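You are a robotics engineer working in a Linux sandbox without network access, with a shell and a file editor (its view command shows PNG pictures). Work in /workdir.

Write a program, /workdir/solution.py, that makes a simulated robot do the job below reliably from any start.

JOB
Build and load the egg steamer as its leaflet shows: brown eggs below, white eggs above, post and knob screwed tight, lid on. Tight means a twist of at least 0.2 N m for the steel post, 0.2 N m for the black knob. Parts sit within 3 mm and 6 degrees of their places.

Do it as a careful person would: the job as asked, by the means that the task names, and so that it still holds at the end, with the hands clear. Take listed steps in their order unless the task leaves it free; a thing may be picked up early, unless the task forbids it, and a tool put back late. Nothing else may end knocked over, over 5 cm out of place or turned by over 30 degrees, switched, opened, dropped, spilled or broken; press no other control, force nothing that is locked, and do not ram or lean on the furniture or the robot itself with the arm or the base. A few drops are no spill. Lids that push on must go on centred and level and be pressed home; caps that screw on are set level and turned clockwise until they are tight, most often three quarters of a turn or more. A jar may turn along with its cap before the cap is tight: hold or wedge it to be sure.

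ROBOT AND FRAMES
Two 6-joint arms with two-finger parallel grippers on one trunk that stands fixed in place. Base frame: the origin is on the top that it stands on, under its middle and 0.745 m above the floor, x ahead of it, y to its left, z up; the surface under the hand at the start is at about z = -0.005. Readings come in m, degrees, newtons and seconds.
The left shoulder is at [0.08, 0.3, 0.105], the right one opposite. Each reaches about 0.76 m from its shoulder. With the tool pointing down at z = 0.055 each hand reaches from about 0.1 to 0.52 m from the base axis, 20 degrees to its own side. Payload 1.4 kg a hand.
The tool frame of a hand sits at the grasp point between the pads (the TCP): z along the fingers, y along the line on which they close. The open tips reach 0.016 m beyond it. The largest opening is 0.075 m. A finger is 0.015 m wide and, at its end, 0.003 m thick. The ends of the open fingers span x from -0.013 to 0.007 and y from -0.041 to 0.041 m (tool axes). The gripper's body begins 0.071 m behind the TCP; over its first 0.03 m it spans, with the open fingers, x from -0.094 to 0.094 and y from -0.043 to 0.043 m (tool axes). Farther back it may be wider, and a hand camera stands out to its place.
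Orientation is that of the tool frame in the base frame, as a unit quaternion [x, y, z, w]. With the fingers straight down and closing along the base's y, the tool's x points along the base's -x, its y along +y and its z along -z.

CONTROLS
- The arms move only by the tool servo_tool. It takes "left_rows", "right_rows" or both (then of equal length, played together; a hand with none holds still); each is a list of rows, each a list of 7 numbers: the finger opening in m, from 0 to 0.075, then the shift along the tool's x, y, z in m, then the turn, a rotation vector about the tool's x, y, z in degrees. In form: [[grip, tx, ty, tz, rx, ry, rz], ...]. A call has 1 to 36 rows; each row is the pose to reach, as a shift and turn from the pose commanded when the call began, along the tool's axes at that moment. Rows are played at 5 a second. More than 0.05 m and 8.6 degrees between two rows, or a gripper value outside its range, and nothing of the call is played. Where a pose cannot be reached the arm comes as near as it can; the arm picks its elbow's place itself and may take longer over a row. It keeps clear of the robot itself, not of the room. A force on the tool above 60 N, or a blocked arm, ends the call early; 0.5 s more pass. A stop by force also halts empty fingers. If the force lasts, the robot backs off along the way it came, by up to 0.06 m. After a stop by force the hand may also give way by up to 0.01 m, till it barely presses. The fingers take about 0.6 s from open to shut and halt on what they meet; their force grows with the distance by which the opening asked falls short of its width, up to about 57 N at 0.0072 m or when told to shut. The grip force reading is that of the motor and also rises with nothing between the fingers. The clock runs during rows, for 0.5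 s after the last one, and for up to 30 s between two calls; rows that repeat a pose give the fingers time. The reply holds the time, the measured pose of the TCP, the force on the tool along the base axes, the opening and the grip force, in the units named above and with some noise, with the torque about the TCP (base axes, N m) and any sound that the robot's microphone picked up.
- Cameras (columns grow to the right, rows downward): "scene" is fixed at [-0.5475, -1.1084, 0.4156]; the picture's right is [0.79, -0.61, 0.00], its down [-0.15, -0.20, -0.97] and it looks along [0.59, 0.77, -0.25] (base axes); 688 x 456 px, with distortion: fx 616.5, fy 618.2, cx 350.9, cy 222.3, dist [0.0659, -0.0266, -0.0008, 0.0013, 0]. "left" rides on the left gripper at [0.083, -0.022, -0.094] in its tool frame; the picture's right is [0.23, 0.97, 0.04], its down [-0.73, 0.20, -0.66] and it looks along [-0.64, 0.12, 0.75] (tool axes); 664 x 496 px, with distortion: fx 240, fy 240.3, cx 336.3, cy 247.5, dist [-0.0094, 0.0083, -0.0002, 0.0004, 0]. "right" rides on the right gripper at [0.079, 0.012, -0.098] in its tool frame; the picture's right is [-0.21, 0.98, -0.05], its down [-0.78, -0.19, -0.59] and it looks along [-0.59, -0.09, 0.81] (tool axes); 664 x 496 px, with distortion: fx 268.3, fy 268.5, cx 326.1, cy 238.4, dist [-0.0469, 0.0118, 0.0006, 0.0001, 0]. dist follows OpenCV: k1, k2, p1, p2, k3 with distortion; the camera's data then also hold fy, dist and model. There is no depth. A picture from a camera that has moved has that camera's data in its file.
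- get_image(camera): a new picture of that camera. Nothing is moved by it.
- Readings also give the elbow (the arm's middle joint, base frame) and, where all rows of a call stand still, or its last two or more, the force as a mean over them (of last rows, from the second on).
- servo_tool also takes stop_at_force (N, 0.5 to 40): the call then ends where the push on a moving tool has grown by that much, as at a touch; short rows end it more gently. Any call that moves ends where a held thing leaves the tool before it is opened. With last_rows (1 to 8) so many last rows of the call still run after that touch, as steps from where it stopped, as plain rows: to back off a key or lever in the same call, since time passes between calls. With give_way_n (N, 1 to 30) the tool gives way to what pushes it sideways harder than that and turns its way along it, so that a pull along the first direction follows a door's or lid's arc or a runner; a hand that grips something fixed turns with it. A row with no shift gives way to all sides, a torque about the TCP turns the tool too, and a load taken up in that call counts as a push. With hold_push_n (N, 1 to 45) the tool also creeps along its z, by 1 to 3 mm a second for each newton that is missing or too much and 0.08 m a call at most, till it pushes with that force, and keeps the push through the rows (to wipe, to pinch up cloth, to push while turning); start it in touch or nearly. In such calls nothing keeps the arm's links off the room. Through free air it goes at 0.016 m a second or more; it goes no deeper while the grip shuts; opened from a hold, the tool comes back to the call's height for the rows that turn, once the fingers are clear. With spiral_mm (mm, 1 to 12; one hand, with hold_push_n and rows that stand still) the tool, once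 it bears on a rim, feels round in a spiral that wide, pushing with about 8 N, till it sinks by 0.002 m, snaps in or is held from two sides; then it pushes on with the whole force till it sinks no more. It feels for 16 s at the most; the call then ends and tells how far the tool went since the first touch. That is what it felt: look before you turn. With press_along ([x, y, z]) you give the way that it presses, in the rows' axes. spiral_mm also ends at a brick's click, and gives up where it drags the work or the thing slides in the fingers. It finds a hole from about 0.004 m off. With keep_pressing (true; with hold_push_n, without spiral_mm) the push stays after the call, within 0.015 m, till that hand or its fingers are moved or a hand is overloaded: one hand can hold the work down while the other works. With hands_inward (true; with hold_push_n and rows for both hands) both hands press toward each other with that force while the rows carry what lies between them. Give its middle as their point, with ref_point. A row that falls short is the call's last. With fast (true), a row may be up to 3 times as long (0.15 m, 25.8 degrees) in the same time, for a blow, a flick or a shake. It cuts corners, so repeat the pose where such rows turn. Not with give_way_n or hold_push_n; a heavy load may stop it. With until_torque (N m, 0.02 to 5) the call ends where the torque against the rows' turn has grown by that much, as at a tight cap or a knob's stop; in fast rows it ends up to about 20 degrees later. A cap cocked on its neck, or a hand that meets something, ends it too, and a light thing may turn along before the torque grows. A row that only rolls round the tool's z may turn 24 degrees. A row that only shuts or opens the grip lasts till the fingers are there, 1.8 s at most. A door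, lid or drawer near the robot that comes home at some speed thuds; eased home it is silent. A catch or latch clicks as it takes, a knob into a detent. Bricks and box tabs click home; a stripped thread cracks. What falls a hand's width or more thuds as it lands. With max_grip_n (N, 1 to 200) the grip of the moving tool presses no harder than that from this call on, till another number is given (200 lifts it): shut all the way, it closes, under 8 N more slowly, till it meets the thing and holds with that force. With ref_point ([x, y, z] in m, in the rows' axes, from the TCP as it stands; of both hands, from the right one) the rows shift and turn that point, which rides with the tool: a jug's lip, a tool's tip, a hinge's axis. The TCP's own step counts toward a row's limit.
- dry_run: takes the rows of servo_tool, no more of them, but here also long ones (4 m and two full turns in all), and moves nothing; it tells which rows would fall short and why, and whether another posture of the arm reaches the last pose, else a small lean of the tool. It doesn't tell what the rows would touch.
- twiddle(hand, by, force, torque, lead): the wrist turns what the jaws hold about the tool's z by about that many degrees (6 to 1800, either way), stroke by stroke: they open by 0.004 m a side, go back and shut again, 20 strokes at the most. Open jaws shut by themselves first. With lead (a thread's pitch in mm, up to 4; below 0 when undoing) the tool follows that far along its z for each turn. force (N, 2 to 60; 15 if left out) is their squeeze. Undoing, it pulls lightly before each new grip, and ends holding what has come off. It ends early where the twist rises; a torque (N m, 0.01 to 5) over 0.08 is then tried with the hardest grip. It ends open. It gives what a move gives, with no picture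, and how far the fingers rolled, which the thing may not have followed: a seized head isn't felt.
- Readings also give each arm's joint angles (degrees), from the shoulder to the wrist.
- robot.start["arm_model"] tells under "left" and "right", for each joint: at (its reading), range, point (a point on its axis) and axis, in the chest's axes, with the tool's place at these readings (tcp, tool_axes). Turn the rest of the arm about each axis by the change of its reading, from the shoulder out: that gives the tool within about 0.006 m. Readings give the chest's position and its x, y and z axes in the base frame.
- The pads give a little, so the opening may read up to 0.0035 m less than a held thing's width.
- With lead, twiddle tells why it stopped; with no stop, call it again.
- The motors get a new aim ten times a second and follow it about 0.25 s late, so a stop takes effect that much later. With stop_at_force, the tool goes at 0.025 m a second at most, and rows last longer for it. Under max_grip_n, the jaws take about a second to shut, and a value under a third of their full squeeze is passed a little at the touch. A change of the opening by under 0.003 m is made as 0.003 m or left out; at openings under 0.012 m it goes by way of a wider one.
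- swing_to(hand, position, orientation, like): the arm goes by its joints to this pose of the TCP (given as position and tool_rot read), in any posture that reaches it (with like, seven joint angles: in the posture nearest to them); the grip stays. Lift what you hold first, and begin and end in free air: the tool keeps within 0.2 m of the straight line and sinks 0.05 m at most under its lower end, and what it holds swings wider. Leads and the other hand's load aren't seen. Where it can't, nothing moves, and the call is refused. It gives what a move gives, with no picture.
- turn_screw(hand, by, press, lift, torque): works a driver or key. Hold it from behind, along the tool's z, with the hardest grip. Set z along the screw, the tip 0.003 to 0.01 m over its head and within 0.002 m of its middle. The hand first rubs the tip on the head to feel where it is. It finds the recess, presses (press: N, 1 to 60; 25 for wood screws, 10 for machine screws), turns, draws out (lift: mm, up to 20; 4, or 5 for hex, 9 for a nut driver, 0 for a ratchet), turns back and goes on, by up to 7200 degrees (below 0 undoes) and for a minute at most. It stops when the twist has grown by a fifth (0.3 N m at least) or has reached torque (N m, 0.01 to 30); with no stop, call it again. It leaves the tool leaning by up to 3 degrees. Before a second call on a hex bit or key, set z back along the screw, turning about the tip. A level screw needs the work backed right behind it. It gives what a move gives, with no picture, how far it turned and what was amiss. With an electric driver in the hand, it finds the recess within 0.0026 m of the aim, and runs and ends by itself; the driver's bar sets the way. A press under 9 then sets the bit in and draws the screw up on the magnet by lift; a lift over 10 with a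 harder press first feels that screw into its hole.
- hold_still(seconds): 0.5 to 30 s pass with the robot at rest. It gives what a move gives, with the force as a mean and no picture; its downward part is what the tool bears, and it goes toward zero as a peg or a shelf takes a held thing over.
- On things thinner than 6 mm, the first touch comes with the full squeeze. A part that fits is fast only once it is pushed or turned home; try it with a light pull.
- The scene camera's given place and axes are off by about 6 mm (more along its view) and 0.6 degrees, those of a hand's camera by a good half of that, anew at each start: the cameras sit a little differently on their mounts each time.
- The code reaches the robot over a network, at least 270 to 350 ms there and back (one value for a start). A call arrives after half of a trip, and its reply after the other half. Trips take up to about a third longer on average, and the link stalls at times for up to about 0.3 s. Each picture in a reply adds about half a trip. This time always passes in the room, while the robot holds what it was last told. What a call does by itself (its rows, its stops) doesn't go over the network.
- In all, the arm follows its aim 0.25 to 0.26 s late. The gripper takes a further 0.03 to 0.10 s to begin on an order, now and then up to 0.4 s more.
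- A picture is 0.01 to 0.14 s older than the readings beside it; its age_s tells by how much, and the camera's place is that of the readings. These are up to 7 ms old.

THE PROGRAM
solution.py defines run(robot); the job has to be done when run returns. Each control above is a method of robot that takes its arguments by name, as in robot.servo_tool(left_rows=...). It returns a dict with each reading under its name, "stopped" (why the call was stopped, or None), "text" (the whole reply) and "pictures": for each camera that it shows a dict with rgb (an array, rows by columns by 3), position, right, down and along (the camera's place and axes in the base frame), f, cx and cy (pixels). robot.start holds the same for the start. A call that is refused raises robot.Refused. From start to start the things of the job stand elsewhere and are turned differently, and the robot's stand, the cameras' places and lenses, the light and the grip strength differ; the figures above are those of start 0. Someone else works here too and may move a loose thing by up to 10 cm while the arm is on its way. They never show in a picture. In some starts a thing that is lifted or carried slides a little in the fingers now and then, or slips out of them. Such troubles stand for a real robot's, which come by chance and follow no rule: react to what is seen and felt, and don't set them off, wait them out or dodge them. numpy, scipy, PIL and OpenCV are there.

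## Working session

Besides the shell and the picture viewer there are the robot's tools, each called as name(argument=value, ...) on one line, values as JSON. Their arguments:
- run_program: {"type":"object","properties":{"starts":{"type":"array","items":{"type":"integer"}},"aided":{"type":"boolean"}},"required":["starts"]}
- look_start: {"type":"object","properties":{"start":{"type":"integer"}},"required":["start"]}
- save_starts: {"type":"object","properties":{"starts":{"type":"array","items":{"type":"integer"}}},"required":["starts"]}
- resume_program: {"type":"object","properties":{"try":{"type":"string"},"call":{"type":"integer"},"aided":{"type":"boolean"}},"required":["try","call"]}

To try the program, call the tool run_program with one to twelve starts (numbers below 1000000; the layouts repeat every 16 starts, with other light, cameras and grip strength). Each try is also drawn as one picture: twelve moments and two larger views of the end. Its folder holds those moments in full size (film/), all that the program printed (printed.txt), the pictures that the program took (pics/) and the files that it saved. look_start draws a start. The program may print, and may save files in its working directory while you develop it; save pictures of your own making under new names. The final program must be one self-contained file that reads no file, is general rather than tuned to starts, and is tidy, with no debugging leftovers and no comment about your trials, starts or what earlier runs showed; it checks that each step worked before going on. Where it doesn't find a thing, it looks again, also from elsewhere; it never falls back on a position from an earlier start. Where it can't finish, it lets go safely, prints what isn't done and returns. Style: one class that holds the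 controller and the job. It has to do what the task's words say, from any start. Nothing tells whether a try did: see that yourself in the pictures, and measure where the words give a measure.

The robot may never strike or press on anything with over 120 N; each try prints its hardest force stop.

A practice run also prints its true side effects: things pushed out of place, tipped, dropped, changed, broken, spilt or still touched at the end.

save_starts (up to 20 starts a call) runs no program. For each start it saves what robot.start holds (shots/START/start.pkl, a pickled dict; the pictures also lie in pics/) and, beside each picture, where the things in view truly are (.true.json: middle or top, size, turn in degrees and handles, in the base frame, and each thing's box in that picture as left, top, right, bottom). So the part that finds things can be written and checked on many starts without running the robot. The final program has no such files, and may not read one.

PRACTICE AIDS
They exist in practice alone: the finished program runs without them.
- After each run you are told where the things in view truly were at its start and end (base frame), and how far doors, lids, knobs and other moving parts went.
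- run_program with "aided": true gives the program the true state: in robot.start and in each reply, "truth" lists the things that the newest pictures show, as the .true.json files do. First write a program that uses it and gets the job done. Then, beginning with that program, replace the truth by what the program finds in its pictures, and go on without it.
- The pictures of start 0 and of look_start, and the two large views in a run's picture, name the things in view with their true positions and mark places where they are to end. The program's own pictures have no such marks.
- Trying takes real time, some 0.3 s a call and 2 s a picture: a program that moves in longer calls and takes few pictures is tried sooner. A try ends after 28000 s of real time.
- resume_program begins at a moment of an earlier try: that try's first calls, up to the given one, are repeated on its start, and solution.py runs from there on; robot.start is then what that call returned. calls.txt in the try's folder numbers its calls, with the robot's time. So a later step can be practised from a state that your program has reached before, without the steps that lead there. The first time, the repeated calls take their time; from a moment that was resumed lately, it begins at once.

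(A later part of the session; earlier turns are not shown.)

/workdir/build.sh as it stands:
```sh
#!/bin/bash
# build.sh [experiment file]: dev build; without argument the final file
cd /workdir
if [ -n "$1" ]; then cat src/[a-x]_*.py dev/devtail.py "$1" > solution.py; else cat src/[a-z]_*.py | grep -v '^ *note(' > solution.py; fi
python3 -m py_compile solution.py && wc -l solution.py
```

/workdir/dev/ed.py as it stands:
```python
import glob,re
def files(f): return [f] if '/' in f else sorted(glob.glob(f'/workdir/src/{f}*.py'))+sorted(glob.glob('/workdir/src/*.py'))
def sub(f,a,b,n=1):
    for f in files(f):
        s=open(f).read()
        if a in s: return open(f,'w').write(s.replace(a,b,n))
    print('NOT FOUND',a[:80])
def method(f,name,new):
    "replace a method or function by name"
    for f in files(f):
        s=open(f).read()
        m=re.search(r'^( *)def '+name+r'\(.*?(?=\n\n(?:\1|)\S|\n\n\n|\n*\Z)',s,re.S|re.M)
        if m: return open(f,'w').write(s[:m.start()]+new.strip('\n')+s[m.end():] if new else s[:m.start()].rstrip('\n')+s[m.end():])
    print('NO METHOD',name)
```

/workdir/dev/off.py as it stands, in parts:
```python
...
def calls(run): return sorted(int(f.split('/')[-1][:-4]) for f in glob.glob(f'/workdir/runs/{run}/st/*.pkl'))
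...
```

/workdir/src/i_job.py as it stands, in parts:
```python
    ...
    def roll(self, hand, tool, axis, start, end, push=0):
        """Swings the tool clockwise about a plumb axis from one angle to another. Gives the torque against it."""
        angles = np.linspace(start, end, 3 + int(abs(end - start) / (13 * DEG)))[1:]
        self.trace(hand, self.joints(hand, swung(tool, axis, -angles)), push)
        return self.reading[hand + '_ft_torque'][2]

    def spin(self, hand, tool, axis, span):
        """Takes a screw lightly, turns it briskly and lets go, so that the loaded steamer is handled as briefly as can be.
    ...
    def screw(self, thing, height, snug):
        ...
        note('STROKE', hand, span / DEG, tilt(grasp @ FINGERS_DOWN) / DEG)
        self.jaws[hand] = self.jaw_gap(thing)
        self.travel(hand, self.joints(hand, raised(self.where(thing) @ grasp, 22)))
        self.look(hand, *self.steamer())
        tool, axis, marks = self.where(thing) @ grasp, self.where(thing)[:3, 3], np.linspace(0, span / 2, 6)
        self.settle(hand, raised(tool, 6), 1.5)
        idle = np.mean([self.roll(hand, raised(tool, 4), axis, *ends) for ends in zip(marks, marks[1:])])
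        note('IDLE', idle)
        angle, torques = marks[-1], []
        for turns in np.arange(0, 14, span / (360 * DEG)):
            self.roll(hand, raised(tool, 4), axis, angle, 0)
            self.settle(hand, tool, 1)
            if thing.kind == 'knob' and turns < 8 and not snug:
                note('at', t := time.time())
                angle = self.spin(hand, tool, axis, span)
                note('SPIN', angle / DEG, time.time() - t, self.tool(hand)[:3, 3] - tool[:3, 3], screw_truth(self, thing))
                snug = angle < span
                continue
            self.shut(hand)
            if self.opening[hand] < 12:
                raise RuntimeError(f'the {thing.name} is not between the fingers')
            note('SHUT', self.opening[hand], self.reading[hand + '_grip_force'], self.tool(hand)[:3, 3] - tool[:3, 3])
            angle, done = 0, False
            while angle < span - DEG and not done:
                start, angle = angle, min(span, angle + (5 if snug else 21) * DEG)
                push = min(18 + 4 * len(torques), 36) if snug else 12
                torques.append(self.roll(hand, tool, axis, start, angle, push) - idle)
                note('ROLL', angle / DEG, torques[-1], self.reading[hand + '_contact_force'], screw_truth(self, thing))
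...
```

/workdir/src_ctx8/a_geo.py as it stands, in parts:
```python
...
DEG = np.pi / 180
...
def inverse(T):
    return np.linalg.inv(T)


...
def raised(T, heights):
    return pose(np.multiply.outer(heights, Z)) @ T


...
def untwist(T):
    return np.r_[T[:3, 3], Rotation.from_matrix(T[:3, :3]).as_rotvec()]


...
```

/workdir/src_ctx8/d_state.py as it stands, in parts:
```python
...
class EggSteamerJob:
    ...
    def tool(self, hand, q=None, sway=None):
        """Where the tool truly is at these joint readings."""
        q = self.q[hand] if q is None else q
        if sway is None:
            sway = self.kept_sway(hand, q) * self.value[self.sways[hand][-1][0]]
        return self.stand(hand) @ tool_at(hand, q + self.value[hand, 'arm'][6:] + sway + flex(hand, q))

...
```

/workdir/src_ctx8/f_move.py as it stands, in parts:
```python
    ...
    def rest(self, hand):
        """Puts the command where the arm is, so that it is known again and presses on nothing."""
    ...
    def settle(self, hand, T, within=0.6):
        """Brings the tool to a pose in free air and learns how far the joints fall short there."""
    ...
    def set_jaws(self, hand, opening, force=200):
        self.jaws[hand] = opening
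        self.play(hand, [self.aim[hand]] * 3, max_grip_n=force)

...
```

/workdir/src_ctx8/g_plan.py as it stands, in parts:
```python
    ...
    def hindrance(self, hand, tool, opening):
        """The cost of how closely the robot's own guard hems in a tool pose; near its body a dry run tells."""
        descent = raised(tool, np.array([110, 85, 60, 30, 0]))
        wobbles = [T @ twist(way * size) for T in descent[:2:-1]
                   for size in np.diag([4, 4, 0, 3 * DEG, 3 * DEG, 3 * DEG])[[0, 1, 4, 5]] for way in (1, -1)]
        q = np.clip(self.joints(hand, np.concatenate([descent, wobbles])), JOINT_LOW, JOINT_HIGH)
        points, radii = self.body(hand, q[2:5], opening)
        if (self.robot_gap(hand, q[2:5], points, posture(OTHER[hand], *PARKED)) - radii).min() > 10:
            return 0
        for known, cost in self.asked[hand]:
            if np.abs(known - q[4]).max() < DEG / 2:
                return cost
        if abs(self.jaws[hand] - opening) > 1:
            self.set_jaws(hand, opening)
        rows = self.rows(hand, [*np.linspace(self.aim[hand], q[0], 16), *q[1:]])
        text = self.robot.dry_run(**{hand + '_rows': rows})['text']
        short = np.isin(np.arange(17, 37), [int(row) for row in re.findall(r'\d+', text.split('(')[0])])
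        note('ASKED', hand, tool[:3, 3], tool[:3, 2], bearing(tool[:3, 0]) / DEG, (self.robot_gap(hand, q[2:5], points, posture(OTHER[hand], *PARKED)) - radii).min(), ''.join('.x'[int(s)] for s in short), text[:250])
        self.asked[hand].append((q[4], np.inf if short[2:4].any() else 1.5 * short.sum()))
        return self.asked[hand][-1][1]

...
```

```bash
cd /workdir && sed -n 100,108p runs/043_start108/calls.txt | cut -c1-300; grep -n "ATTEMPTS" src/*.py | head; grep -n "def plan_stroke" -A 32 src/g_plan.py; grep -n "def untwist" -A 6 src/a_geo.py; ls runs/043_start108 | grep -v job_
```

```text
100 283.7 s servo_tool
101 285.3 s servo_tool
102 286.9 s servo_tool
103 288.6 s servo_tool
104 288.9 s dry_run
105 290.5 s servo_tool
106 292.1 s servo_tool
107 294.4 s servo_tool
108 296.4 s servo_tool
src/c_work.py:19:ATTEMPTS = 7
src/i_job.py:211:        for mishaps in range(ATTEMPTS):
283:    def plan_stroke(self, thing, height):
284-        """The hand, first grasp and span of the best clockwise stroke on a screw that is gripped at this height."""
285-        T, strokes = self.where(thing), [(np.inf, None, None, 0)]
286-        for hand, lean in itertools.product(SIDE, (0, 8, -8, 16, -16, 28, -28, 42)):
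287-            grasps = pose(Z * height) @ about(Z, -YAWS) @ about(Y, -lean * DEG) @ FINGERS_DOWN @ pose(-10 * Z)
288-            costs = self.rate_poses(hand, T @ grasps, thing, T, self.jaw_gap(thing), 22) + abs(lean) / 12
289-            wrist = self.joints(hand, T @ grasps)[:, 5]
290-            for first, count in itertools.product(range(len(YAWS)), range(5, 16, 2)):
291-                run = (first + np.arange(count)) % len(YAWS)
292-                if np.abs(np.diff(wrist[run])).max() < 1:
293-                    strokes.append((costs[run].max() + 30 / count, hand, grasps[first], YAWS[count - 1]))
294-        return min(strokes, key=lambda stroke: stroke[0])[1:]
59:def untwist(T):
60-    return np.r_[T[:3, 3], Rotation.from_matrix(T[:3, :3]).as_rotvec()]
61-
62-
63-def carry(T, points):
64-    return points @ np.swapaxes(T[..., :3, :3], -1, -2) + (T[..., None, :3, 3] if points.ndim > 1 else T[..., :3, 3])
65-
calls.txt
film
film.png
notes.txt
ov
pics
printed.txt
solution.py
st
```

```bash
cd /workdir && PYTHONPATH=dev python3 - <<'E'
from ed import *
sub('g',"""        text = self.robot.dry_run(**{hand + '_rows': rows})['text']
""","""        try:
            text = self.robot.dry_run(**{hand + '_rows': rows})['text']
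        except self.robot.Refused:
            return 8
""")
sub('i',"""        angle, torques = marks[-1], []
        for turns in np.arange(0, 14, span / (360 * DEG)):
            self.roll(hand, raised(tool, 4), axis, angle, 0)
""","""        angle, turns, torques = marks[-1], 0, []
        while turns < 14:
            turns += span / (360 * DEG)
            self.roll(hand, raised(tool, 4), axis, angle, 0)
""")
sub('i',"""                snug = angle < span
                continue
""","""                snug = angle < span
                span = min(span, max(angle - 18 * DEG * snug, 48 * DEG))
                continue
""")
E
sed -n 50,112p src/i_job.py; awk '$1>=775 && $1<=792' runs/043_start98/notes.txt | grep -v EGGS | cut -c1-170; awk '$1>=950 && $1<=960' runs/043_start108/notes.txt | grep -v EGGS | cut -c1-170
```

```text
    def spin(self, hand, tool, axis, span):
        """Takes a screw lightly, turns it briskly and lets go, so that the loaded steamer is handled as briefly as can be.

        Gives how far it ran free."""
        path = self.joints(hand, swung(tool, axis, -np.linspace(0, span, 2 + int(span / (18 * DEG)))))
        aims = [self.aim[hand]] + self.aims(hand, path[1:], 8) + self.aims(hand, path[-2:])[1:] * 2
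        aims = np.clip(aims, JOINT_LOW, JOINT_HIGH)
        *rows, last = self.rows(hand, aims)
        rows, self.aim[hand] = [[0, *row[1:]] for row in rows] + [last], aims[-1]
        if not cut_short(self.command('servo_tool', **{hand + '_rows': rows}, fast=True, max_grip_n=20, until_torque=0.07)):
            return span
        self.rest(hand)
        self.set_jaws(hand, self.jaws[hand])
        return span * np.abs(path - self.q[hand]).max(1).argmin() / len(path)

    def screw(self, thing, height, snug):
        """Turns a screw stroke by stroke till it is tight or takes no more torque. Gives the torque reached."""
        hand, grasp, span = self.plan_stroke(thing, height * self.scale)
        if hand is None:
            raise RuntimeError(f'neither hand can turn the {thing.name}')
        note('STROKE', hand, span / DEG, tilt(grasp @ FINGERS_DOWN) / DEG)
        self.jaws[hand] = self.jaw_gap(thing)
        self.travel(hand, self.joints(hand, raised(self.where(thing) @ grasp, 22)))
        self.look(hand, *self.steamer())
        tool, axis, marks = self.where(thing) @ grasp, self.where(thing)[:3, 3], np.linspace(0, span / 2, 6)
        self.settle(hand, raised(tool, 6), 1.5)
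        idle = np.mean([self.roll(hand, raised(tool, 4), axis, *ends) for ends in zip(marks, marks[1:])])
        note('IDLE', idle)
        angle, turns, torques = marks[-1], 0, []
        while turns < 14:
            turns += span / (360 * DEG)
            self.roll(hand, raised(tool, 4), axis, angle, 0)
            self.settle(hand, tool, 1)
            if thing.kind == 'knob' and turns < 8 and not snug:
                note('at', t := time.time())
                angle = self.spin(hand, tool, axis, span)
                note('SPIN', angle / DEG, time.time() - t, self.tool(hand)[:3, 3] - tool[:3, 3], screw_truth(self, thing))
                snug = angle < span
                span = min(span, max(angle - 18 * DEG * snug, 48 * DEG))
                continue
            self.shut(hand)
            if self.opening[hand] < 12:
                raise RuntimeError(f'the {thing.name} is not between the fingers')
            note('SHUT', self.opening[hand], self.reading[hand + '_grip_force'], self.tool(hand)[:3, 3] - tool[:3, 3])
            angle, done = 0, False
            while angle < span - DEG and not done:
                start, angle = angle, min(span, angle + (5 if snug else 21) * DEG)
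                push = min(18 + 4 * len(torques), 36) if snug else 12
                torques.append(self.roll(hand, tool, axis, start, angle, push) - idle)
                note('ROLL', angle / DEG, torques[-1], self.reading[hand + '_contact_force'], screw_truth(self, thing))
                snug = max(torques[-3:]) > 0.1
                torques = torques if snug else []
                done = sum(np.greater(torques, 1.5 * TIGHT)) > 1 or len(torques) > 13
            self.let_go(hand, self.jaw_gap(thing))
            if done:
                self.glide(hand, raised(self.tool(hand), 22))
                return sorted(torques)[-2]
        raise RuntimeError(f'the {thing.name} turns without getting tight')

    def tighten(self, name, *heights):
        """Screws a part home, gripping it at each of these heights till one gives ample torque."""
        thing, torque = self.seated(name)[0], 0
775 approach [ 0.48 -0.12  1.29] dq [-0.12  0.07 -0.4   0.29 -0.4  -0.3 ] sag [ 0.04 -0.06 -0.21  0.16 -0.22 -0.16] F [2.1, -0.4, 0.2]
776 glide [-0.98 -0.52  0.62] dq [-0.25 -0.01 -0.22  0.4  -0.47 -0.34] F [0.2, 0.9, 1.4]
777 approach [-0.22  0.1   1.03] dq [ 0.02 -0.1  -0.08  0.16  0.02 -0.06] sag [ 0.14 -0.12  0.13 -0.09  0.13  0.09] F [-0.2, 0.8, 0.6]
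778  sight glass lid 0.30 0.84 1.00 0.13
778  sight glass lid 2.50 0.84 1.00 0.05
778  sight glass lid 8 0.84 1.00 0.04
778 look left [True]
778   est glass lid [467.34 134.6   37.16] z0 -1.0 tilt 0.0 true ([469.0, 134.0, 39.0], 0, -175.0, [0.0, 79.0])
779 approach [0.39 0.2  1.85] dq [ 0.06 -0.03 -0.37  0.37  0.04 -0.  ] sag [ 0.13 -0.03  0.2  -0.22  0.11  0.14] F [2.8, 0.1, 1.7]
779 before [464.26 137.66  78.9 ]
780 touch 26.90 5.00 [-0.59 -0.41 -0.9 ]
781 squeeze 25.90 40.60 [-0.59 -0.31 -0.9 ]
781 gripped 25.90 26.35 40.60
782 glide [-0.49  0.73 -4.84] dq [ 0.11  0.45  0.32 -0.18  0.11  0.01] F [-2.3, 0.9, -4.7]
783  sight glass lid 0.30 0.80 0.85 0.43
783 look left [True]
783   est glass lid [466.34 135.41  57.76] z0 19.5 tilt 0.7 true ([467.0, 135.0, 59.0], 1, -175.0, [18.0, 100.0])
783 path 7 873.25 True True
784 EXTRA servo_tool {'stopped': 'stopped in row 7 (left hand): the held thing left the tool; the commanded pose is now the measured one', 'stopped in row 7 (left hand)':
784 STOPPED [-19.06  11.25  84.25  41.79  11.66  12.46] [-59.26 -33.17  99.45  84.92  -0.33   0.05]
786 TROUBLE the left hand was stopped: stopped in row 7 (left hand): the held thing left the tool; the commanded pose is now the measured one 
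788 path 0 123.27 True True
789 RELOCATE glass lid [477.76 130.98  37.15] 0
789 path 0 241.69 True True
791 path 0 1307.66 True True
792 path 0 1467.36 True True
950 approach [0.77 1.   0.35] dq [ 0.24  0.35 -0.41  0.25  0.29  0.12] sag [ 0.02  0.09 -0.19 -0.08 -0.06 -0.13] F [1.4, 0.7, 1.1]
951 glide [-0.41  0.03  0.11] dq [ 0.07  0.13 -0.23  0.37  0.05 -0.15] F [0.4, 1.6, 1.2]
952 approach [-0.1  0.4  0.1] dq [ 0.01  0.06 -0.13  0.16 -0.12 -0.01] sag [-0.19 -0.21  0.16 -0.29 -0.3  -0.23] F [0.7, 1.5, 0.6]
953  sight glass lid 0.30 0.68 0.89 1.06
953  sight glass lid 2.50 0.68 0.89 1.00
953  sight glass lid 8 0.68 0.89 0.93
953 look right [True]
953   est glass lid [ 380.56 -223.29   35.65] z0 -1.7 tilt 0.0 true ([381.0, -225.0, 36.0], 0, 8.0, [-3.0, 75.0])
954 approach [ 0.17 -0.1   0.58] dq [-0.01 -0.21  0.16 -0.24  0.03 -0.07] sag [-0.2  -0.26  0.27 -0.43 -0.2  -0.22] F [0.7, 0.1, 0.6]
954 before [ 375.56 -221.61   74.72]
955 touch 26.20 5.60 [-0.28 -0.62 -1.33]
956 squeeze 25.70 39.80 [-0.38 -0.22 -1.33]
956 gripped 25.70 25.77 39.80
957 EXTRA servo_tool {'stopped': 'stopped in row 4 (right hand): the held thing left the tool; the commanded pose is now the measured one', 'stopped in row 4 (right hand)
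957 STOPPED [ 19.64  -8.42 123.58  31.75  20.12  31.24] [ 60.02 -32.11 100.4   85.21  -0.19  -0.28]
959 TROUBLE the right hand was stopped: stopped in row 4 (right hand): the held thing left the tool; the commanded pose is now the measured one 
```

```bash
cd /workdir && for d in runs/0[2-4]*; do [ -f $d/notes.txt ] && awk -v d=$d '/ PICK /{n=$3" "$4} /TROUBLE.*(left the tool|slipped)/{print d, $1, n, ($0 ~ /slipped/ ? "slid":"left")}' $d/notes.txt; done | awk '{printf "%s %s %s_%s %s; ", substr($1,6),$2,$3,$4,$5}'; echo; grep -n "HOLDS" -A 12 src/c_work.py | head -30
```

```text
025_start52 864 white_egg slid; 026_start50 337 glass_collar left; 026_start56 57 egg_rack left; 026_start56 929 white_egg slid; 026_start56 1006 white_egg slid; 026_start56 1089 glass_lid left; 028_start47 1089 white_egg slid; 028_start47 1321 glass_lid left; 032_start94 57 egg_rack left; 032_start94 782 white_egg left; 038_start75 118 steel_post left; 038_start94 58 egg_rack left; 043_start108 959 glass_lid left; 043_start98 90 steel_post left; 043_start98 786 glass_lid left; 
29:HOLDS = {
30-    'rack': hold([(0, 0, 11.5)], 8.5, 20, 23, 30, 0.35, 25, 36),
31-    'post': hold([(0, 0, 38)], 10, 17, 22, 45, 0.65, 45, 22),
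32-    'knob': hold([(0, 0, 11)], 8.5, 22.6, 22, 30, 0.1, 30, 22),
33-    'collar': hold([(0, 65.2, 62), (0, -65.2, 62)], 8.5, 2.8, 24, 45, 1.5, 32, 108),
34-    'lid': hold([(0, 0, 70.5)], 8.5, 26.2, 22, 45, 1.25, 25, 58),
35-    'egg': hold([(0, 0, -2)], 5, 41.6, 17, 18, 0.5, 48, 24),
36-    'egg any way round': hold([(0, 0, 0)], 7, 48, 24, 18, 0.5, 48, 24, 9),
37-}
38-SEAT_HEIGHTS = {'lower rack': 32.9, 'post': 47.5, 'collar': 31.8, 'upper rack': 100, 'knob': 115, 'lid': 68.6, 'egg': 19.8}
39-STUD, SKIRT = 9.5, 7
```

```bash
cd /workdir && cat dev/x5.py | head -20 && ./build.sh dev/x5.py && sed -n 477,479p runs/043_start103/calls.txt
```

```text
def experiment(robot):
    import glob
    if robot.start['time_s']>1:
        c=[f for f in glob.glob('/workdir/runs/*/job_*_t%.1f.pkl'%robot.start['time_s'])]
        job=load(robot,sorted(c)[-1])
    else:
        job=EggSteamerJob(robot);job.done=0
    def keep():
        job.command('hold_still',seconds=.5)
        save(job,'%02d_c%d_t%.1f'%(job.done,CALLS[0],job.reading['time_s']))
    for name,f,*a in job.steps()[job.done:13]:
        note('STEP',name,job.reading['time_s'],time.strftime('%X'),'MB',__import__('resource').getrusage(0).ru_maxrss//1024,'cpu',time.process_time())
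        if not job.attempt(f,*a): print('FAILED',name);break
        job.done+=1;keep()
    job.attempt(job.stand_clear)
ATTEMPTS=5
2216 solution.py
477 1090.1 s get_image
478 1092.0 s hold_still
479 1099.9 s servo_tool
```

resume_program(try="043_start103", call=478, aided=true)

```text
start 103: the program ran to its end; ended at 1633 s after 220 calls; force stops 0; side effects: none; picture: runs/044_start103/film.png
truly, at the start (base frame, m): steamer base middle [0.302, 0.025, 0.026], turned -68.0 degrees; egg rack middle [0.227, -0.244, 0.005], turned -88.0 degrees; glass collar middle [0.478, -0.044, 0.035], turned -73.0 degrees; egg rack middle [0.391, 0.25, 0.005], turned -78.0 degrees; glass lid middle [0.472, -0.238, 0.036], turned 95.0 degrees; brown egg middle [0.169, -0.008, 0.024], turned -80.0 degrees; brown egg middle [0.307, 0.38, 0.024], turned -73.0 degrees; brown egg middle [0.1, 0.001, 0.024], turned -144.0 degrees; white egg middle [0.142, 0.388, 0.024], turned -133.0 degrees; white egg middle [0.488, 0.307, 0.024], turned 115.0 degrees; white egg middle [0.478, 0.07, 0.024], turned 73.0 degrees; steel post middle [0.206, -0.112, 0.007], turned -38.0 degrees; black knob middle [0.377, -0.403, 0.01], turned -154.0 degrees; yellow topping pot middle [0.365, -0.461, 0.023], turned 114.0 degrees; egg holder middle [0.233, 0.236, 0.006], turned 106.0 degrees; purple topping pot middle [0.492, -0.458, 0.023], turned 151.0 degrees
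truly, at the end (base frame, m): steamer base middle [0.305, 0.027, 0.026], turned -74.0 degrees; egg rack middle [0.305, 0.027, 0.102], turned -24.0 degrees; glass collar middle [0.304, 0.027, 0.065], turned -90.0 degrees; egg rack middle [0.305, 0.026, 0.037], turned -134.0 degrees; glass lid middle [0.472, -0.238, 0.036], turned 95.0 degrees; brown egg middle [0.338, 0.035, 0.049], turned -23.0 degrees; brown egg middle [0.296, -0.008, 0.049], turned 176.0 degrees; brown egg middle [0.28, 0.051, 0.049], turned 38.0 degrees; white egg middle [0.142, 0.388, 0.024], turned -133.0 degrees; white egg middle [0.488, 0.307, 0.024], turned 115.0 degrees; white egg middle [0.478, 0.07, 0.024], turned 73.0 degrees; steel post middle [0.305, 0.027, 0.081], turned 41.0 degrees; black knob middle [0.305, 0.027, 0.121], turned 66.0 degrees; red topping pot middle [0.323, -0.541, 0.023], turned 157.0 degrees; egg holder middle [0.233, 0.236, 0.006], turned 106.0 degrees; yellow topping pot middle [0.365, -0.461, 0.023], turned 114.0 degrees
```

```bash
cd /workdir && grep -E "SPIN|EGGS|TIGHT|STEP" runs/044_start103/notes.txt | awk '{k=$3$4$5; if ($2!="EGGS") print substr($0,1,120); else if (k!=p) {print substr($0,1,22); p=k}}' | head -70; sed -n 479,510p runs/044_start103/calls.txt | tr '\n' ';'; awk '$1>=520 && $1<=535' runs/044_start103/notes.txt | grep -v EGGS | cut -c1-170
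```

```text
478 STEP tightening the knob 1092.00 08:35:55 MB 122 cpu 1.66
482 EGGS [0, 1, 0] [0,
497 SPIN 90.00 9.13 [ 2.6   3.42 -2.78] ('rel', 236.0, 'z', 114.0, 'base', [304.0, 26.0], -74.0)
513 SPIN 72.00 6.06 [ 1.87  5.42 -2.76] ('rel', 92.0, 'z', 113.0, 'base', [304.0, 26.0], -74.0)
516 SPIN 72.00 5.82 [ 1.55  3.54 -2.35] ('rel', 21.0, 'z', 113.0, 'base', [304.0, 26.0], -74.0)
519 SPIN 72.00 5.91 [ 1.15  5.52 -3.17] ('rel', 309.0, 'z', 113.0, 'base', [304.0, 26.0], -74.0)
526 SPIN 72.00 5.95 [ 1.33  5.42 -1.33] ('rel', 237.0, 'z', 113.0, 'base', [304.0, 27.0], -74.0)
532 SPIN 72.00 5.90 [ 1.55  3.95 -3.66] ('rel', 165.0, 'z', 113.0, 'base', [304.0, 27.0], -74.0)
537 SPIN 0.00 7.70 [ 0.39 -0.75 -4.07] ('rel', 158.0, 'z', 113.0, 'base', [304.0, 27.0], -74.0)
553 SPIN 48.00 4.49 [ 0.79  3.82 -1.4 ] ('rel', 64.0, 'z', 112.0, 'base', [304.0, 27.0], -74.0)
557 SPIN 48.00 3.71 [ 1.91  3.45 -2.58] ('rel', 16.0, 'z', 112.0, 'base', [304.0, 27.0], -74.0)
560 SPIN 48.00 3.80 [ 0.71  2.74 -3.23] ('rel', 329.0, 'z', 112.0, 'base', [304.0, 27.0], -74.0)
566 SPIN 48.00 5.38 [ 1.12  3.81 -2.34] ('rel', 281.0, 'z', 112.0, 'base', [304.0, 27.0], -74.0)
571 SPIN 48.00 4.21 [ 1.34  3.7  -2.88] ('rel', 233.0, 'z', 112.0, 'base', [304.0, 27.0], -74.0)
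575 SPIN 48.00 4.83 [ 0.53  4.02 -4.46] ('rel', 185.0, 'z', 112.0, 'base', [304.0, 27.0], -74.0)
581 SPIN 0.00 6.50 [ 0.51  0.95 -4.43] ('rel', 178.0, 'z', 112.0, 'base', [304.0, 26.0], -74.0)
584 EGGS [2, 1, 0] [0,
586 EGGS [3, 1, 0] [0,
594 SPIN 48.00 4.55 [ 1.23  2.62 -2.65] ('rel', 82.0, 'z', 112.0, 'base', [304.0, 26.0], -74.0)
599 SPIN 48.00 4.11 [ 1.02  4.92 -3.83] ('rel', 34.0, 'z', 111.0, 'base', [304.0, 26.0], -74.0)
602 SPIN 48.00 4.07 [ 1.05  3.82 -3.95] ('rel', 347.0, 'z', 111.0, 'base', [304.0, 26.0], -74.0)
605 SPIN 48.00 4.88 [ 1.81  3.04 -1.9 ] ('rel', 298.0, 'z', 111.0, 'base', [304.0, 26.0], -74.0)
608 SPIN 48.00 4.78 [ 1.33  2.84 -3.22] ('rel', 250.0, 'z', 111.0, 'base', [304.0, 26.0], -74.0)
612 SPIN 48.00 5.03 [ 1.22  3.03 -3.04] ('rel', 203.0, 'z', 111.0, 'base', [304.0, 26.0], -74.0)
618 EGGS [4, 1, 0] [0,
618 SPIN 48.00 4.64 [ 1.22  3.92 -3.25] ('rel', 155.0, 'z', 111.0, 'base', [304.0, 26.0], -74.0)
621 EGGS [4, 2, 0] [0,
621 SPIN 48.00 4.65 [ 1.51  3.22 -2.55] ('rel', 108.0, 'z', 111.0, 'base', [304.0, 26.0], -74.0)
624 SPIN 48.00 4.20 [ 2.02  3.22 -1.74] ('rel', 60.0, 'z', 111.0, 'base', [304.0, 26.0], -74.0)
627 SPIN 48.00 4.20 [ 0.78  2.64 -1.2 ] ('rel', 12.0, 'z', 110.0, 'base', [304.0, 27.0], -74.0)
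630 SPIN 48.00 4.33 [ 2.11  2.53 -1.13] ('rel', 324.0, 'z', 110.0, 'base', [304.0, 27.0], -74.0)
633 SPIN 48.00 4.96 [ 1.53  2.83 -2.94] ('rel', 277.0, 'z', 110.0, 'base', [304.0, 26.0], -74.0)
636 EGGS [5, 2, 0] [0,
636 SPIN 48.00 5.16 [ 1.94  3.14 -4.15] ('rel', 229.0, 'z', 110.0, 'base', [305.0, 26.0], -74.0)
639 SPIN 48.00 4.90 [ 1.01  3.03 -2.94] ('rel', 182.0, 'z', 110.0, 'base', [305.0, 26.0], -74.0)
647 SPIN 12.00 6.74 [ 1.02  0.36 -3.46] ('rel', 172.0, 'z', 110.0, 'base', [305.0, 26.0], -74.0)
659 SPIN 48.00 4.68 [ 2.72  2.44 -1.21] ('rel', 78.0, 'z', 110.0, 'base', [305.0, 26.0], -74.0)
662 SPIN 48.00 5.38 [ 2.02  3.24 -2.5 ] ('rel', 30.0, 'z', 110.0, 'base', [305.0, 26.0], -74.0)
665 SPIN 48.00 4.98 [ 1.42  2.53 -2.33] ('rel', 342.0, 'z', 109.0, 'base', [305.0, 26.0], -74.0)
668 SPIN 48.00 5.18 [ 2.16  3.81 -3.04] ('rel', 295.0, 'z', 109.0, 'base', [305.0, 27.0], -74.0)
673 SPIN 48.00 4.98 [ 1.82  3.92 -1.81] ('rel', 247.0, 'z', 109.0, 'base', [305.0, 26.0], -74.0)
676 SPIN 48.00 4.33 [ 1.01  3.71 -2.14] ('rel', 199.0, 'z', 109.0, 'base', [305.0, 26.0], -74.0)
680 EGGS [6, 2, 0] [0,
681 SPIN 24.00 7.40 [-0.04  2.55 -3.59] ('rel', 163.0, 'z', 109.0, 'base', [305.0, 27.0], -74.0)
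693 TIGHT black knob 0.32
479 1100.7 s servo_tool;480 1107.9 s servo_tool;481 1108.2 s get_image;482 1110.6 s servo_tool;483 1112.5 s servo_tool;484 1114.3 s servo_tool;485 1115.6 s servo_tool;486 1116.8 s servo_tool;487 1118.0 s servo_tool;488 1119.2 s servo_tool;489 1120.5 s servo_tool;490 1123.7 s servo_tool;491 1125.5 s servo_tool;492 1127.4 s servo_tool;493 1129.2 s servo_tool;494 1131.0 s servo_tool;495 1136.5 s servo_tool;496 1137.6 s swing_to;497 1139.2 s servo_tool;498 1143.4 s servo_tool;499 1145.3 s servo_tool;500 1147.2 s servo_tool;501 1150.3 s servo_tool;502 1151.8 s servo_tool;503 1153.2 s servo_tool;504 1154.7 s servo_tool;505 1156.1 s servo_tool;506 1157.5 s servo_tool;507 1158.8 s servo_tool;508 1160.1 s servo_tool;509 1161.7 s servo_tool;510 1165.4 s servo_tool;521 approach [ 1.27  0.64 -0.17] dq [ 0.31 -0.19  0.32 -0.45  0.25  0.26] sag [ 0.11 -0.11  0.13 -0.26 -0.07  0.16] F [2.4, -1.2, 2.3]
522 approach [-1.18  0.9   1.43] dq [ 0.02 -0.52  0.39 -0.1   0.15  0.08] sag [-0.16  0.05 -0.14  0.13 -0.28 -0.06] F [0.7, -0.1, 0.9]
523 approach [-0.56 -0.89 -0.47] dq [-0.26  0.22 -0.19  0.14 -0.25 -0.11] sag [-0.18  0.49 -0.47  0.21 -0.41 -0.12] F [-1.2, 3.2, -1.1]
524 approach [ 1.19 -1.28 -0.55] dq [ 0.04  0.65 -0.76  0.38  0.05 -0.21] sag [ 0.05  0.3  -0.31  0.09 -0.2  -0.03] F [-0.4, 0.0, 1.5]
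525 approach [-0.49  0.21  1.69] dq [-0.09 -0.42  0.2  -0.1  -0.15 -0.14] sag [ 0.01 -0.25  0.34 -0.24 -0.25  0.15] F [0.5, 0.1, 0.9]
525 at 1799138240.60
526 SPIN 72.00 5.95 [ 1.33  5.42 -1.33] ('rel', 237.0, 'z', 113.0, 'base', [304.0, 27.0], -74.0)
528 approach [-0.24  1.4   0.71] dq [ 0.17 -0.14  0.03  0.2   0.14  0.22] sag [ 0.09  0.11  0.17 -0.15 -0.12  0.27] F [0.7, 1.5, 1.7]
529 approach [-0.86 -0.68 -0.01] dq [-0.11 -0.11  0.16 -0.19  0.16  0.24] sag [-0.05  0.23  0.14 -0.32 -0.24  0.08] F [1.3, -1.4, 3.1]
530 approach [ 1.05 -0.38 -0.14] dq [-0.01  0.13 -0.14 -0.04 -0.24 -0.35] sag [ 0.04  0.32  0.   -0.15 -0.38 -0.13] F [1.0, 0.1, 1.6]
531 approach [ 0.27  0.42 -0.42] dq [ 0.08  0.09 -0.02  0.02  0.05  0.23] sag [ 0.05  0.21  0.12 -0.12 -0.17  0.17] F [0.6, 1.1, 1.0]
531 at 1799138251.91
532 SPIN 72.00 5.90 [ 1.55  3.95 -3.66] ('rel', 165.0, 'z', 113.0, 'base', [304.0, 27.0], -74.0)
534 approach [-0.16  0.02  0.21] dq [ 0.05 -0.23  0.28 -0.28  0.15  0.1 ] sag [-0.02  0.13  0.14 -0.13 -0.21 -0.02] F [1.5, -1.1, 1.0]
534 at 1799138260.51
535 EXTRA servo_tool {'stopped': 'stopped in row 4 (left hand): the torque grew by the amount asked; the commanded pose is now the measured one', 'stopped in row 4 (left 
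```

```bash
cd /workdir && sed -n 583,586p runs/043_start103/calls.txt | tr '\n' ';'; echo; sed -n 578,588p runs/044_start103/calls.txt | tr '\n' ';'; echo; awk '$1>=576 && $1<=590' runs/044_start103/notes.txt | cut -c1-150; awk '$1>=582 && $1<=586' runs/043_start103/notes.txt | cut -c1-150; grep -n "knob" src/b_shapes.py
```

```text
583 1331.0 s servo_tool;584 1336.4 s servo_tool;585 1337.4 s swing_to;586 1339.1 s servo_tool;
578 1338.8 s servo_tool;579 1341.9 s servo_tool;580 1342.9 s swing_to;581 1344.5 s servo_tool;582 1345.7 s servo_tool;583 1347.5 s servo_tool;584 1350.6 s servo_tool;585 1352.0 s servo_tool;586 1353.4 s servo_tool;587 1355.0 s servo_tool;588 1356.5 s servo_tool;
576 EGGS [0, 1, 0] [0, 0, 0] [-18.0, 176.0, 38.0] [([0.304, 0.027], [-0.002, 0.054])] [[0.304, 0.027]]
577 EGGS [0, 1, 0] [0, 0, 0] [-18.0, 176.0, 38.0] [([0.304, 0.027], [-0.002, 0.054])] [[0.304, 0.027]]
577 approach [-1.49  0.19  1.57] dq [-0.21 -0.19 -0.09  0.34 -0.14 -0.15] sag [-0.13  0.07 -0.18  0.2  -0.25 -0.05] F [0.9, 1.4, 1.7]
578 EGGS [0, 1, 0] [0, 0, 0] [-18.0, 176.0, 38.0] [([0.304, 0.027], [-0.002, 0.054])] [[0.304, 0.027]]
578 approach [ 0.15 -0.46 -1.12] dq [-0.01 -0.05  0.33 -0.43  0.06  0.05] sag [ 0.04  0.24 -0.1  -0.09 -0.13  0.08] F [0.8, -0.4, 1.5]
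578 at 1799138338.46
579 EGGS [0, 1, 0] [0, 0, 0] [-18.0, 176.0, 38.0] [([0.304, 0.026], [-0.002, 0.054])] [[0.304, 0.027]]
579 EXTRA servo_tool {'stopped': 'stopped in row 4 (left hand): the torque grew by the amount asked; the commanded pose is now the measured one', 'sto
580 EGGS [0, 1, 0] [0, 0, 0] [-18.0, 176.0, 38.0] [([0.304, 0.026], [-0.002, 0.054])] [[0.304, 0.027]]
581 EGGS [0, 1, 0] [0, 0, 0] [-18.0, 176.0, 38.0] [([0.304, 0.026], [-0.002, 0.054])] [[0.304, 0.027]]
581 SPIN 0.00 6.50 [ 0.51  0.95 -4.43] ('rel', 178.0, 'z', 112.0, 'base', [304.0, 26.0], -74.0)
582 EGGS [0, 1, 0] [0, 0, 0] [-18.0, 176.0, 38.0] [([0.304, 0.026], [-0.002, 0.054])] [[0.304, 0.027]]
583 EGGS [0, 1, 0] [0, 0, 0] [-18.0, 176.0, 38.0] [([0.304, 0.026], [-0.002, 0.054])] [[0.304, 0.027]]
583 approach [-0.75 -0.    0.26] dq [-0.11  0.16 -0.28  0.38 -0.04  0.05] sag [ 0.05  0.28 -0.38  0.27 -0.18  0.04] F [0.1, -0.1, 2.2]
583 before [300.7   26.28 131.76]
584 EGGS [2, 1, 0] [0, 0, 0] [-21.0, 176.0, 38.0] [([0.304, 0.027], [-0.002, 0.054])] [[0.304, 0.027]]
584 touch 22.10 6.30 [-0.4  -0.38 -1.51]
585 EGGS [2, 1, 0] [0, 0, 0] [-21.0, 176.0, 38.0] [([0.304, 0.027], [-0.002, 0.054])] [[0.304, 0.027]]
585 squeeze 21.50 50.80 [-0.4  -0.38 -1.51]
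585 SHUT 21.50 50.80 [-1.15 -0.39 -1.25]
586 EGGS [3, 1, 0] [0, 0, 0] [-21.0, 176.0, 38.0] [([0.304, 0.027], [-0.002, 0.054])] [[0.304, 0.027]]
586 ROLL 5.00 0.04 [1.0, -1.2, 17.9] ('rel', 173.0, 'z', 112.0, 'base', [304.0, 27.0], -74.0)
587 EGGS [3, 1, 0] [0, 0, 0] [-21.0, 176.0, 38.0] [([0.304, 0.026], [-0.002, 0.054])] [[0.304, 0.027]]
587 ROLL 26.00 0.02 [-0.1, 0.2, 9.5] ('rel', 153.0, 'z', 112.0, 'base', [304.0, 26.0], -74.0)
588 EGGS [3, 1, 0] [0, 0, 0] [-21.0, 176.0, 38.0] [([0.304, 0.026], [-0.002, 0.054])] [[0.304, 0.027]]
588 ROLL 47.00 0.05 [0.2, -1.0, 9.3] ('rel', 132.0, 'z', 112.0, 'base', [304.0, 26.0], -74.0)
589 EGGS [3, 1, 0] [0, 0, 0] [-21.0, 176.0, 38.0] [([0.304, 0.026], [-0.002, 0.054])] [[0.304, 0.027]]
590 EGGS [3, 1, 0] [0, 0, 0] [-21.0, 176.0, 38.0] [([0.304, 0.026], [-0.002, 0.054])] [[0.304, 0.027]]
582 EGGS [0, 2, 0] [0, 0, 0] [-18.0, 176.0, 37.0] [([0.305, 0.026], [-0.002, 0.054])] [[0.305, 0.027]]
582 approach [ 1.1   1.33 -0.55] dq [ 0.36  0.07  0.03 -0.03  0.26  0.42] sag [ 0.22  0.41 -0.18 -0.07 -0.11  0.27] F [0.0, 1.8, 2.1]
583 EGGS [0, 2, 0] [0, 0, 0] [-18.0, 176.0, 37.0] [([0.305, 0.026], [-0.002, 0.054])] [[0.305, 0.027]]
583 approach [1.69 0.23 0.02] dq [ 0.23  0.24 -0.32  0.06  0.06  0.2 ] sag [-0.08  0.35 -0.21 -0.04 -0.33 -0.08] F [0.7, 0.0, 1.8]
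583 at 1799136160.66
584 EGGS [0, 2, 0] [0, 0, 0] [-18.0, 176.0, 37.0] [([0.305, 0.026], [-0.002, 0.054])] [[0.305, 0.026]]
584 EXTRA servo_tool {'stopped': 'stopped in row 8 (left hand): the torque grew by the amount asked; the commanded pose is now the measured one', 'sto
585 EGGS [3, 2, 0] [0, 0, 0] [-21.0, 176.0, 37.0] [([0.305, 0.026], [-0.002, 0.054])] [[0.305, 0.026]]
586 EGGS [3, 2, 0] [0, 0, 0] [-21.0, 176.0, 37.0] [([0.305, 0.026], [-0.002, 0.054])] [[0.305, 0.026]]
586 SPIN 90.00 10.97 [ 3.32  2.87 -3.34] ('rel', 182.0, 'z', 111.0, 'base', [305.0, 26.0], -74.0)
5:KIT = {'egg rack': 2, 'glass collar': 1, 'glass lid': 1, 'brown egg': 3, 'white egg': 3, 'black knob': 1, 'steel post': 1}
18:    'knob': dict(rings=[(11.2, 0.3, 20), (11.25, 21.2, 20), (8.6, 24.3, 12)],
31:MIDDLE = {'base': 20, 'rack': 5, 'post': 35, 'knob': 12, 'collar': 38, 'lid': 38, 'egg': 0}
32:EXTENT = {'base': 90, 'rack': 60, 'post': 42, 'knob': 17, 'collar': 71, 'lid': 71, 'egg': 27}
```

```bash
cd /workdir && for r in 043_start94 043_start98 043_start108 043_start103 044_start103; do echo $r; python3 - $r <<'E'
import sys,re
r=sys.argv[1]
t={int(l.split()[0]):float(l.split()[1]) for l in open(f'/workdir/runs/{r}/calls.txt') if l[0].isdigit()}
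off=1 if '108' in r else 0
out=[]
for l in open(f'/workdir/runs/{r}/notes.txt'):
    w=l.split()
    if len(w)>2 and w[1]=='at': c=int(w[0])-off; out.append('%.1f'%(t[c+1]-t[c]))
    if len(w)>2 and w[1]=='STEP' and ('knob' in l or 'upper' in l): out.append('['+' '.join(w[2:-5])+']')
print(' '.join(out[:60]))
E
done
```

```text
043_start94
[the upper rack 908.10] [setting the knob on the post 1000.90] [tightening the knob 1120.80] 7.6 6.8 6.5 7.3 7.0 6.6 7.3 6.4 6.7 7.3 7.6 5.1 [finding the upper rack's holes 1350.00]
043_start98
[the upper rack 995.40] [setting the knob on the post 1069.30] [tightening the knob 1127.70] 7.9 7.1 7.3 7.9 7.5 7.1 7.8 6.7 6.6 6.5 7.4 7.1 7.0 6.5 6.7 7.1 6.7 6.6 3.5 [finding the upper rack's holes 1464.90]
043_start108
[the upper rack 1232.80] [setting the knob on the post 1330.20] [tightening the knob 1374.50] 4.6 4.2 4.4 4.4 4.8 4.5 4.4 4.6 5.1 4.5 4.5 4.9 4.6 4.3 4.2 4.2 5.3 4.6 4.2 4.6 4.2 4.4 4.6 4.2 4.6 4.7 4.6 4.6 4.2 4.4 4.6 4.2 4.6 4.4 4.4 4.6 4.4 4.4 4.3 4.4 4.2 4.4 4.2 4.2 4.6 4.2 4.3 4.4 4.5 3.2 [finding the upper rack's holes 1874.00]
043_start103
[the upper rack 978.10] [setting the knob on the post 1039.80] [tightening the knob 1092.00] 6.2 4.8 5.3 5.0 5.0 6.1 5.4 4.9 6.2 4.5 4.3 [finding the upper rack's holes 1501.30]
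044_start103
[tightening the knob 1092.00] 5.5 5.5 5.3 5.6 5.5 5.0 3.1 4.4 4.2 4.2 5.1 4.4 4.2 3.1 4.8 4.5 4.2 4.7 4.3 4.3 4.4 4.5 4.5 4.3 4.4 4.3 4.4 4.2 2.9 4.6 4.4 4.4 4.5 4.3 4.4 3.5
```

```bash
cd /workdir && PYTHONPATH=dev python3 - <<'E'
from ed import *
sub('i',"""        self.rest(hand)
        self.set_jaws(hand, self.jaws[hand])
        return span * np.abs(path - self.q[hand]).max(1).argmin() / len(path)
""","""        self.rest(hand)
        return np.clip(-untwist(self.tool(hand) @ inverse(tool))[5], 0, span - 5 * DEG)
""")
sub('i','''        """Takes a screw lightly, turns it briskly and lets go, so that the loaded steamer is handled as briefly as can be.

        Gives how far it ran free."""
''','''        """Takes a screw lightly and turns it briskly, so that the loaded steamer is handled as briefly as can be.

        Gives how far it ran free, and lets go if that is the whole span."""
''')
sub('i',"""            self.settle(hand, tool, 1)
            if thing.kind == 'knob' and turns < 8 and not snug:
""","""            brisk = thing.kind == 'knob' and turns < 9 and not snug
            self.settle(hand, tool, 1.7 if brisk else 1)
            angle, done = 0, False
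            if brisk:
""")
sub('i',"""                snug = angle < span
                span = min(span, max(angle - 18 * DEG * snug, 48 * DEG))
                continue
""","""                snug = angle < span
                if not snug:
                    continue
""")
sub('i',"""            angle, done = 0, False
            while angle""","""            while angle""")
E
sed -n 50,108p src/i_job.py; ./build.sh dev/x5.py; grep SPIN runs/043_start98/notes.txt | cut -c1-100 | head -8
```

```text
    def spin(self, hand, tool, axis, span):
        """Takes a screw lightly and turns it briskly, so that the loaded steamer is handled as briefly as can be.

        Gives how far it ran free, and lets go if that is the whole span."""
        path = self.joints(hand, swung(tool, axis, -np.linspace(0, span, 2 + int(span / (18 * DEG)))))
        aims = [self.aim[hand]] + self.aims(hand, path[1:], 8) + self.aims(hand, path[-2:])[1:] * 2
        aims = np.clip(aims, JOINT_LOW, JOINT_HIGH)
        *rows, last = self.rows(hand, aims)
        rows, self.aim[hand] = [[0, *row[1:]] for row in rows] + [last], aims[-1]
        if not cut_short(self.command('servo_tool', **{hand + '_rows': rows}, fast=True, max_grip_n=20, until_torque=0.07)):
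            return span
        self.rest(hand)
        return np.clip(-untwist(self.tool(hand) @ inverse(tool))[5], 0, span - 5 * DEG)

    def screw(self, thing, height, snug):
        """Turns a screw stroke by stroke till it is tight or takes no more torque. Gives the torque reached."""
        hand, grasp, span = self.plan_stroke(thing, height * self.scale)
        if hand is None:
            raise RuntimeError(f'neither hand can turn the {thing.name}')
        note('STROKE', hand, span / DEG, tilt(grasp @ FINGERS_DOWN) / DEG)
        self.jaws[hand] = self.jaw_gap(thing)
        self.travel(hand, self.joints(hand, raised(self.where(thing) @ grasp, 22)))
        self.look(hand, *self.steamer())
        tool, axis, marks = self.where(thing) @ grasp, self.where(thing)[:3, 3], np.linspace(0, span / 2, 6)
        self.settle(hand, raised(tool, 6), 1.5)
        idle = np.mean([self.roll(hand, raised(tool, 4), axis, *ends) for ends in zip(marks, marks[1:])])
        note('IDLE', idle)
        angle, turns, torques = marks[-1], 0, []
        while turns < 14:
            turns += span / (360 * DEG)
            self.roll(hand, raised(tool, 4), axis, angle, 0)
            brisk = thing.kind == 'knob' and turns < 9 and not snug
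            self.settle(hand, tool, 1.7 if brisk else 1)
            angle, done = 0, False
            if brisk:
                note('at', t := time.time())
                angle = self.spin(hand, tool, axis, span)
                note('SPIN', angle / DEG, time.time() - t, self.tool(hand)[:3, 3] - tool[:3, 3], screw_truth(self, thing))
                snug = angle < span
                if not snug:
                    continue
            self.shut(hand)
            if self.opening[hand] < 12:
                raise RuntimeError(f'the {thing.name} is not between the fingers')
            note('SHUT', self.opening[hand], self.reading[hand + '_grip_force'], self.tool(hand)[:3, 3] - tool[:3, 3])
            while angle < span - DEG and not done:
                start, angle = angle, min(span, angle + (5 if snug else 21) * DEG)
                push = min(18 + 4 * len(torques), 36) if snug else 12
                torques.append(self.roll(hand, tool, axis, start, angle, push) - idle)
                note('ROLL', angle / DEG, torques[-1], self.reading[hand + '_contact_force'], screw_truth(self, thing))
                snug = max(torques[-3:]) > 0.1
                torques = torques if snug else []
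                done = sum(np.greater(torques, 1.5 * TIGHT)) > 1 or len(torques) > 13
            self.let_go(hand, self.jaw_gap(thing))
            if done:
                self.glide(hand, raised(self.tool(hand), 22))
                return sorted(torques)[-2]
        raise RuntimeError(f'the {thing.name} turns without getting tight')
2216 solution.py
528 SPIN 144.00 9.62 [ 0.46 -0.55 -1.52] ('rel', 89.0, 'z', 122.0, 'base', [285.0, 127.0], -127.0)
531 SPIN 144.00 9.06 [0.33 0.84 0.3 ] ('rel', 306.0, 'z', 121.0, 'base', [285.0, 127.0], -127.0)
534 SPIN 144.00 9.53 [-0.52  1.24 -1.86] ('rel', 162.0, 'z', 121.0, 'base', [286.0, 127.0], -127.0)
538 SPIN 144.00 9.58 [ 0.85  0.65 -1.79] ('rel', 18.0, 'z', 120.0, 'base', [286.0, 127.0], -127.0)
541 SPIN 144.00 10.66 [ 1.79  0.73 -3.44] ('rel', 234.0, 'z', 120.0, 'base', [286.0, 127.0], -127.0)
544 SPIN 144.00 8.30 [-0.04  1.54 -2.5 ] ('rel', 90.0, 'z', 120.0, 'base', [286.0, 127.0], -127.0)
547 SPIN 144.00 11.06 [ 1.56  1.73 -1.22] ('rel', 308.0, 'z', 119.0, 'base', [286.0, 128.0], -127.0)
550 SPIN 144.00 8.05 [ 0.07  1.91 -1.94] ('rel', 165.0, 'z', 119.0, 'base', [286.0, 128.0], -127.0)
```

resume_program(try="043_start103", call=478, aided=true)

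```text
start 103: the program ran to its end; ended at 1499 s after 179 calls; force stops 0; side effects: none; picture: runs/045_start103/film.png
truly, at the start (base frame, m): steamer base middle [0.302, 0.025, 0.026], turned -68.0 degrees; egg rack middle [0.227, -0.244, 0.005], turned -88.0 degrees; glass collar middle [0.478, -0.044, 0.035], turned -73.0 degrees; egg rack middle [0.391, 0.25, 0.005], turned -78.0 degrees; glass lid middle [0.472, -0.238, 0.036], turned 95.0 degrees; brown egg middle [0.169, -0.008, 0.024], turned -80.0 degrees; brown egg middle [0.307, 0.38, 0.024], turned -73.0 degrees; brown egg middle [0.1, 0.001, 0.024], turned -144.0 degrees; white egg middle [0.142, 0.388, 0.024], turned -133.0 degrees; white egg middle [0.488, 0.307, 0.024], turned 115.0 degrees; white egg middle [0.478, 0.07, 0.024], turned 73.0 degrees; steel post middle [0.206, -0.112, 0.007], turned -38.0 degrees; black knob middle [0.377, -0.403, 0.01], turned -154.0 degrees; yellow topping pot middle [0.365, -0.461, 0.023], turned 114.0 degrees; egg holder middle [0.233, 0.236, 0.006], turned 106.0 degrees; purple topping pot middle [0.492, -0.458, 0.023], turned 151.0 degrees
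truly, at the end (base frame, m): steamer base middle [0.306, 0.027, 0.026], turned -75.0 degrees; egg rack middle [0.306, 0.027, 0.102], turned -27.0 degrees; glass collar middle [0.305, 0.027, 0.065], turned -91.0 degrees; egg rack middle [0.306, 0.026, 0.037], turned -135.0 degrees; glass lid middle [0.472, -0.238, 0.036], turned 95.0 degrees; brown egg middle [0.34, 0.035, 0.049], turned -24.0 degrees; brown egg middle [0.297, -0.008, 0.049], turned 175.0 degrees; brown egg middle [0.281, 0.051, 0.049], turned 36.0 degrees; white egg middle [0.142, 0.388, 0.024], turned -133.0 degrees; white egg middle [0.488, 0.307, 0.024], turned 115.0 degrees; white egg middle [0.478, 0.07, 0.024], turned 73.0 degrees; steel post middle [0.306, 0.027, 0.081], turned 37.0 degrees; black knob middle [0.306, 0.027, 0.121], turned 57.0 degrees; red topping pot middle [0.323, -0.541, 0.023], turned 157.0 degrees; egg holder middle [0.233, 0.236, 0.006], turned 106.0 degrees; yellow topping pot middle [0.365, -0.461, 0.023], turned 114.0 degrees
```

```bash
cd /workdir && grep -E "SPIN|EGGS|TIGHT|STEP|ROLL" runs/045_start103/notes.txt | awk '{k=$3$4$5; if ($2=="ROLL") printf "   r%d:%s", $3,$4; else if ($2!="EGGS") printf "\n%s %s %s %s", $1,$2,$3,$(NF-6); else if (k!=p) {printf "\n%s", substr($0,1,18); p=k}}' | head -70
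```

```text
478 STEP tightening knob
482 EGGS [0, 1, 0]
492 SPIN 114.97 217.0,   r119:0.02
501 SPIN 92.06 120.0,   r97:0.03   r118:0.02   r120:-0.01
513 SPIN 95.64 356.0,   r100:0.04   r120:0.02
523 SPIN 102.35 229.0,   r107:0.00   r120:0.05
532 EGGS [1, 1, 0]
533 EGGS [0, 1, 0]
533 SPIN 104.34 107.0,   r109:-0.03   r120:0.03
543 EGGS [3, 1, 0]
544 SPIN 90.68 3.0,   r95:-0.01   r116:0.01   r120:0.01
554 EGGS [4, 1, 0]
554 SPIN 120.00 214.0,
558 SPIN 120.00 95.0,
564 EGGS [4, 2, 0]
564 SPIN 120.00 335.0,
567 SPIN 120.00 215.0,
571 SPIN 108.04 107.0,   r113:0.06
575 EGGS [5, 2, 0]   r120:0.02
581 EGGS [4, 2, 0]
582 EGGS [5, 2, 0]
582 SPIN 7.11 87.0,   r12:0.05   r33:0.02   r54:0.06   r75:0.03   r96:0.02   r117:0.00   r120:0.01
597 SPIN 114.39 221.0,   r119:-0.03
606 EGGS [6, 2, 0]
606 SPIN 91.62 124.0,   r96:0.04   r117:0.02   r120:0.01
612 EGGS [6, 2, 1]
617 SPIN 6.61 89.0,   r11:0.03
621 EGGS [6, 2, 0]   r32:0.03   r53:0.04   r74:0.06   r95:0.03
625 EGGS [6, 2, 1]   r116:0.05
626 EGGS [6, 2, 0]   r120:0.04
627 EGGS [6, 2, 1]
632 SPIN 115.00 220.0,   r120:0.03
641 SPIN 42.48 174.0,
644 EGGS [7, 2, 1]   r47:0.04   r68:0.23   r73:0.28   r78:0.28   r83:0.38   r88:0.40awk: cmd. line:1: (FILENAME=- FNR=230) fatal: attempt to access field -1
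```

```bash
cd /workdir && PYTHONPATH=dev python3 - <<'E'
from ed import *
sub('i',"def spin(self, hand, tool, axis, span):","def spin(self, hand, tool, axis, span, limit):")
sub('i',"until_torque=0.07","until_torque=limit")
sub('i',"Gives how far it ran free, and lets go","Gives how far it ran under the torque limit, and lets go")
sub('i',"angle, turns, torques = marks[-1], 0, []","angle, turns, limit, torques = marks[-1], 0, 0.075, []")
sub('i',"angle = self.spin(hand, tool, axis, span)","angle = self.spin(hand, tool, axis, span, limit)")
sub('i',"""                snug = angle < span
                if not snug:
                    continue
""","""                if angle == span:
                    continue
                snug, limit = True, limit + 0.03
""")
E
./build.sh dev/x5.py
```

```text
2216 solution.py
```

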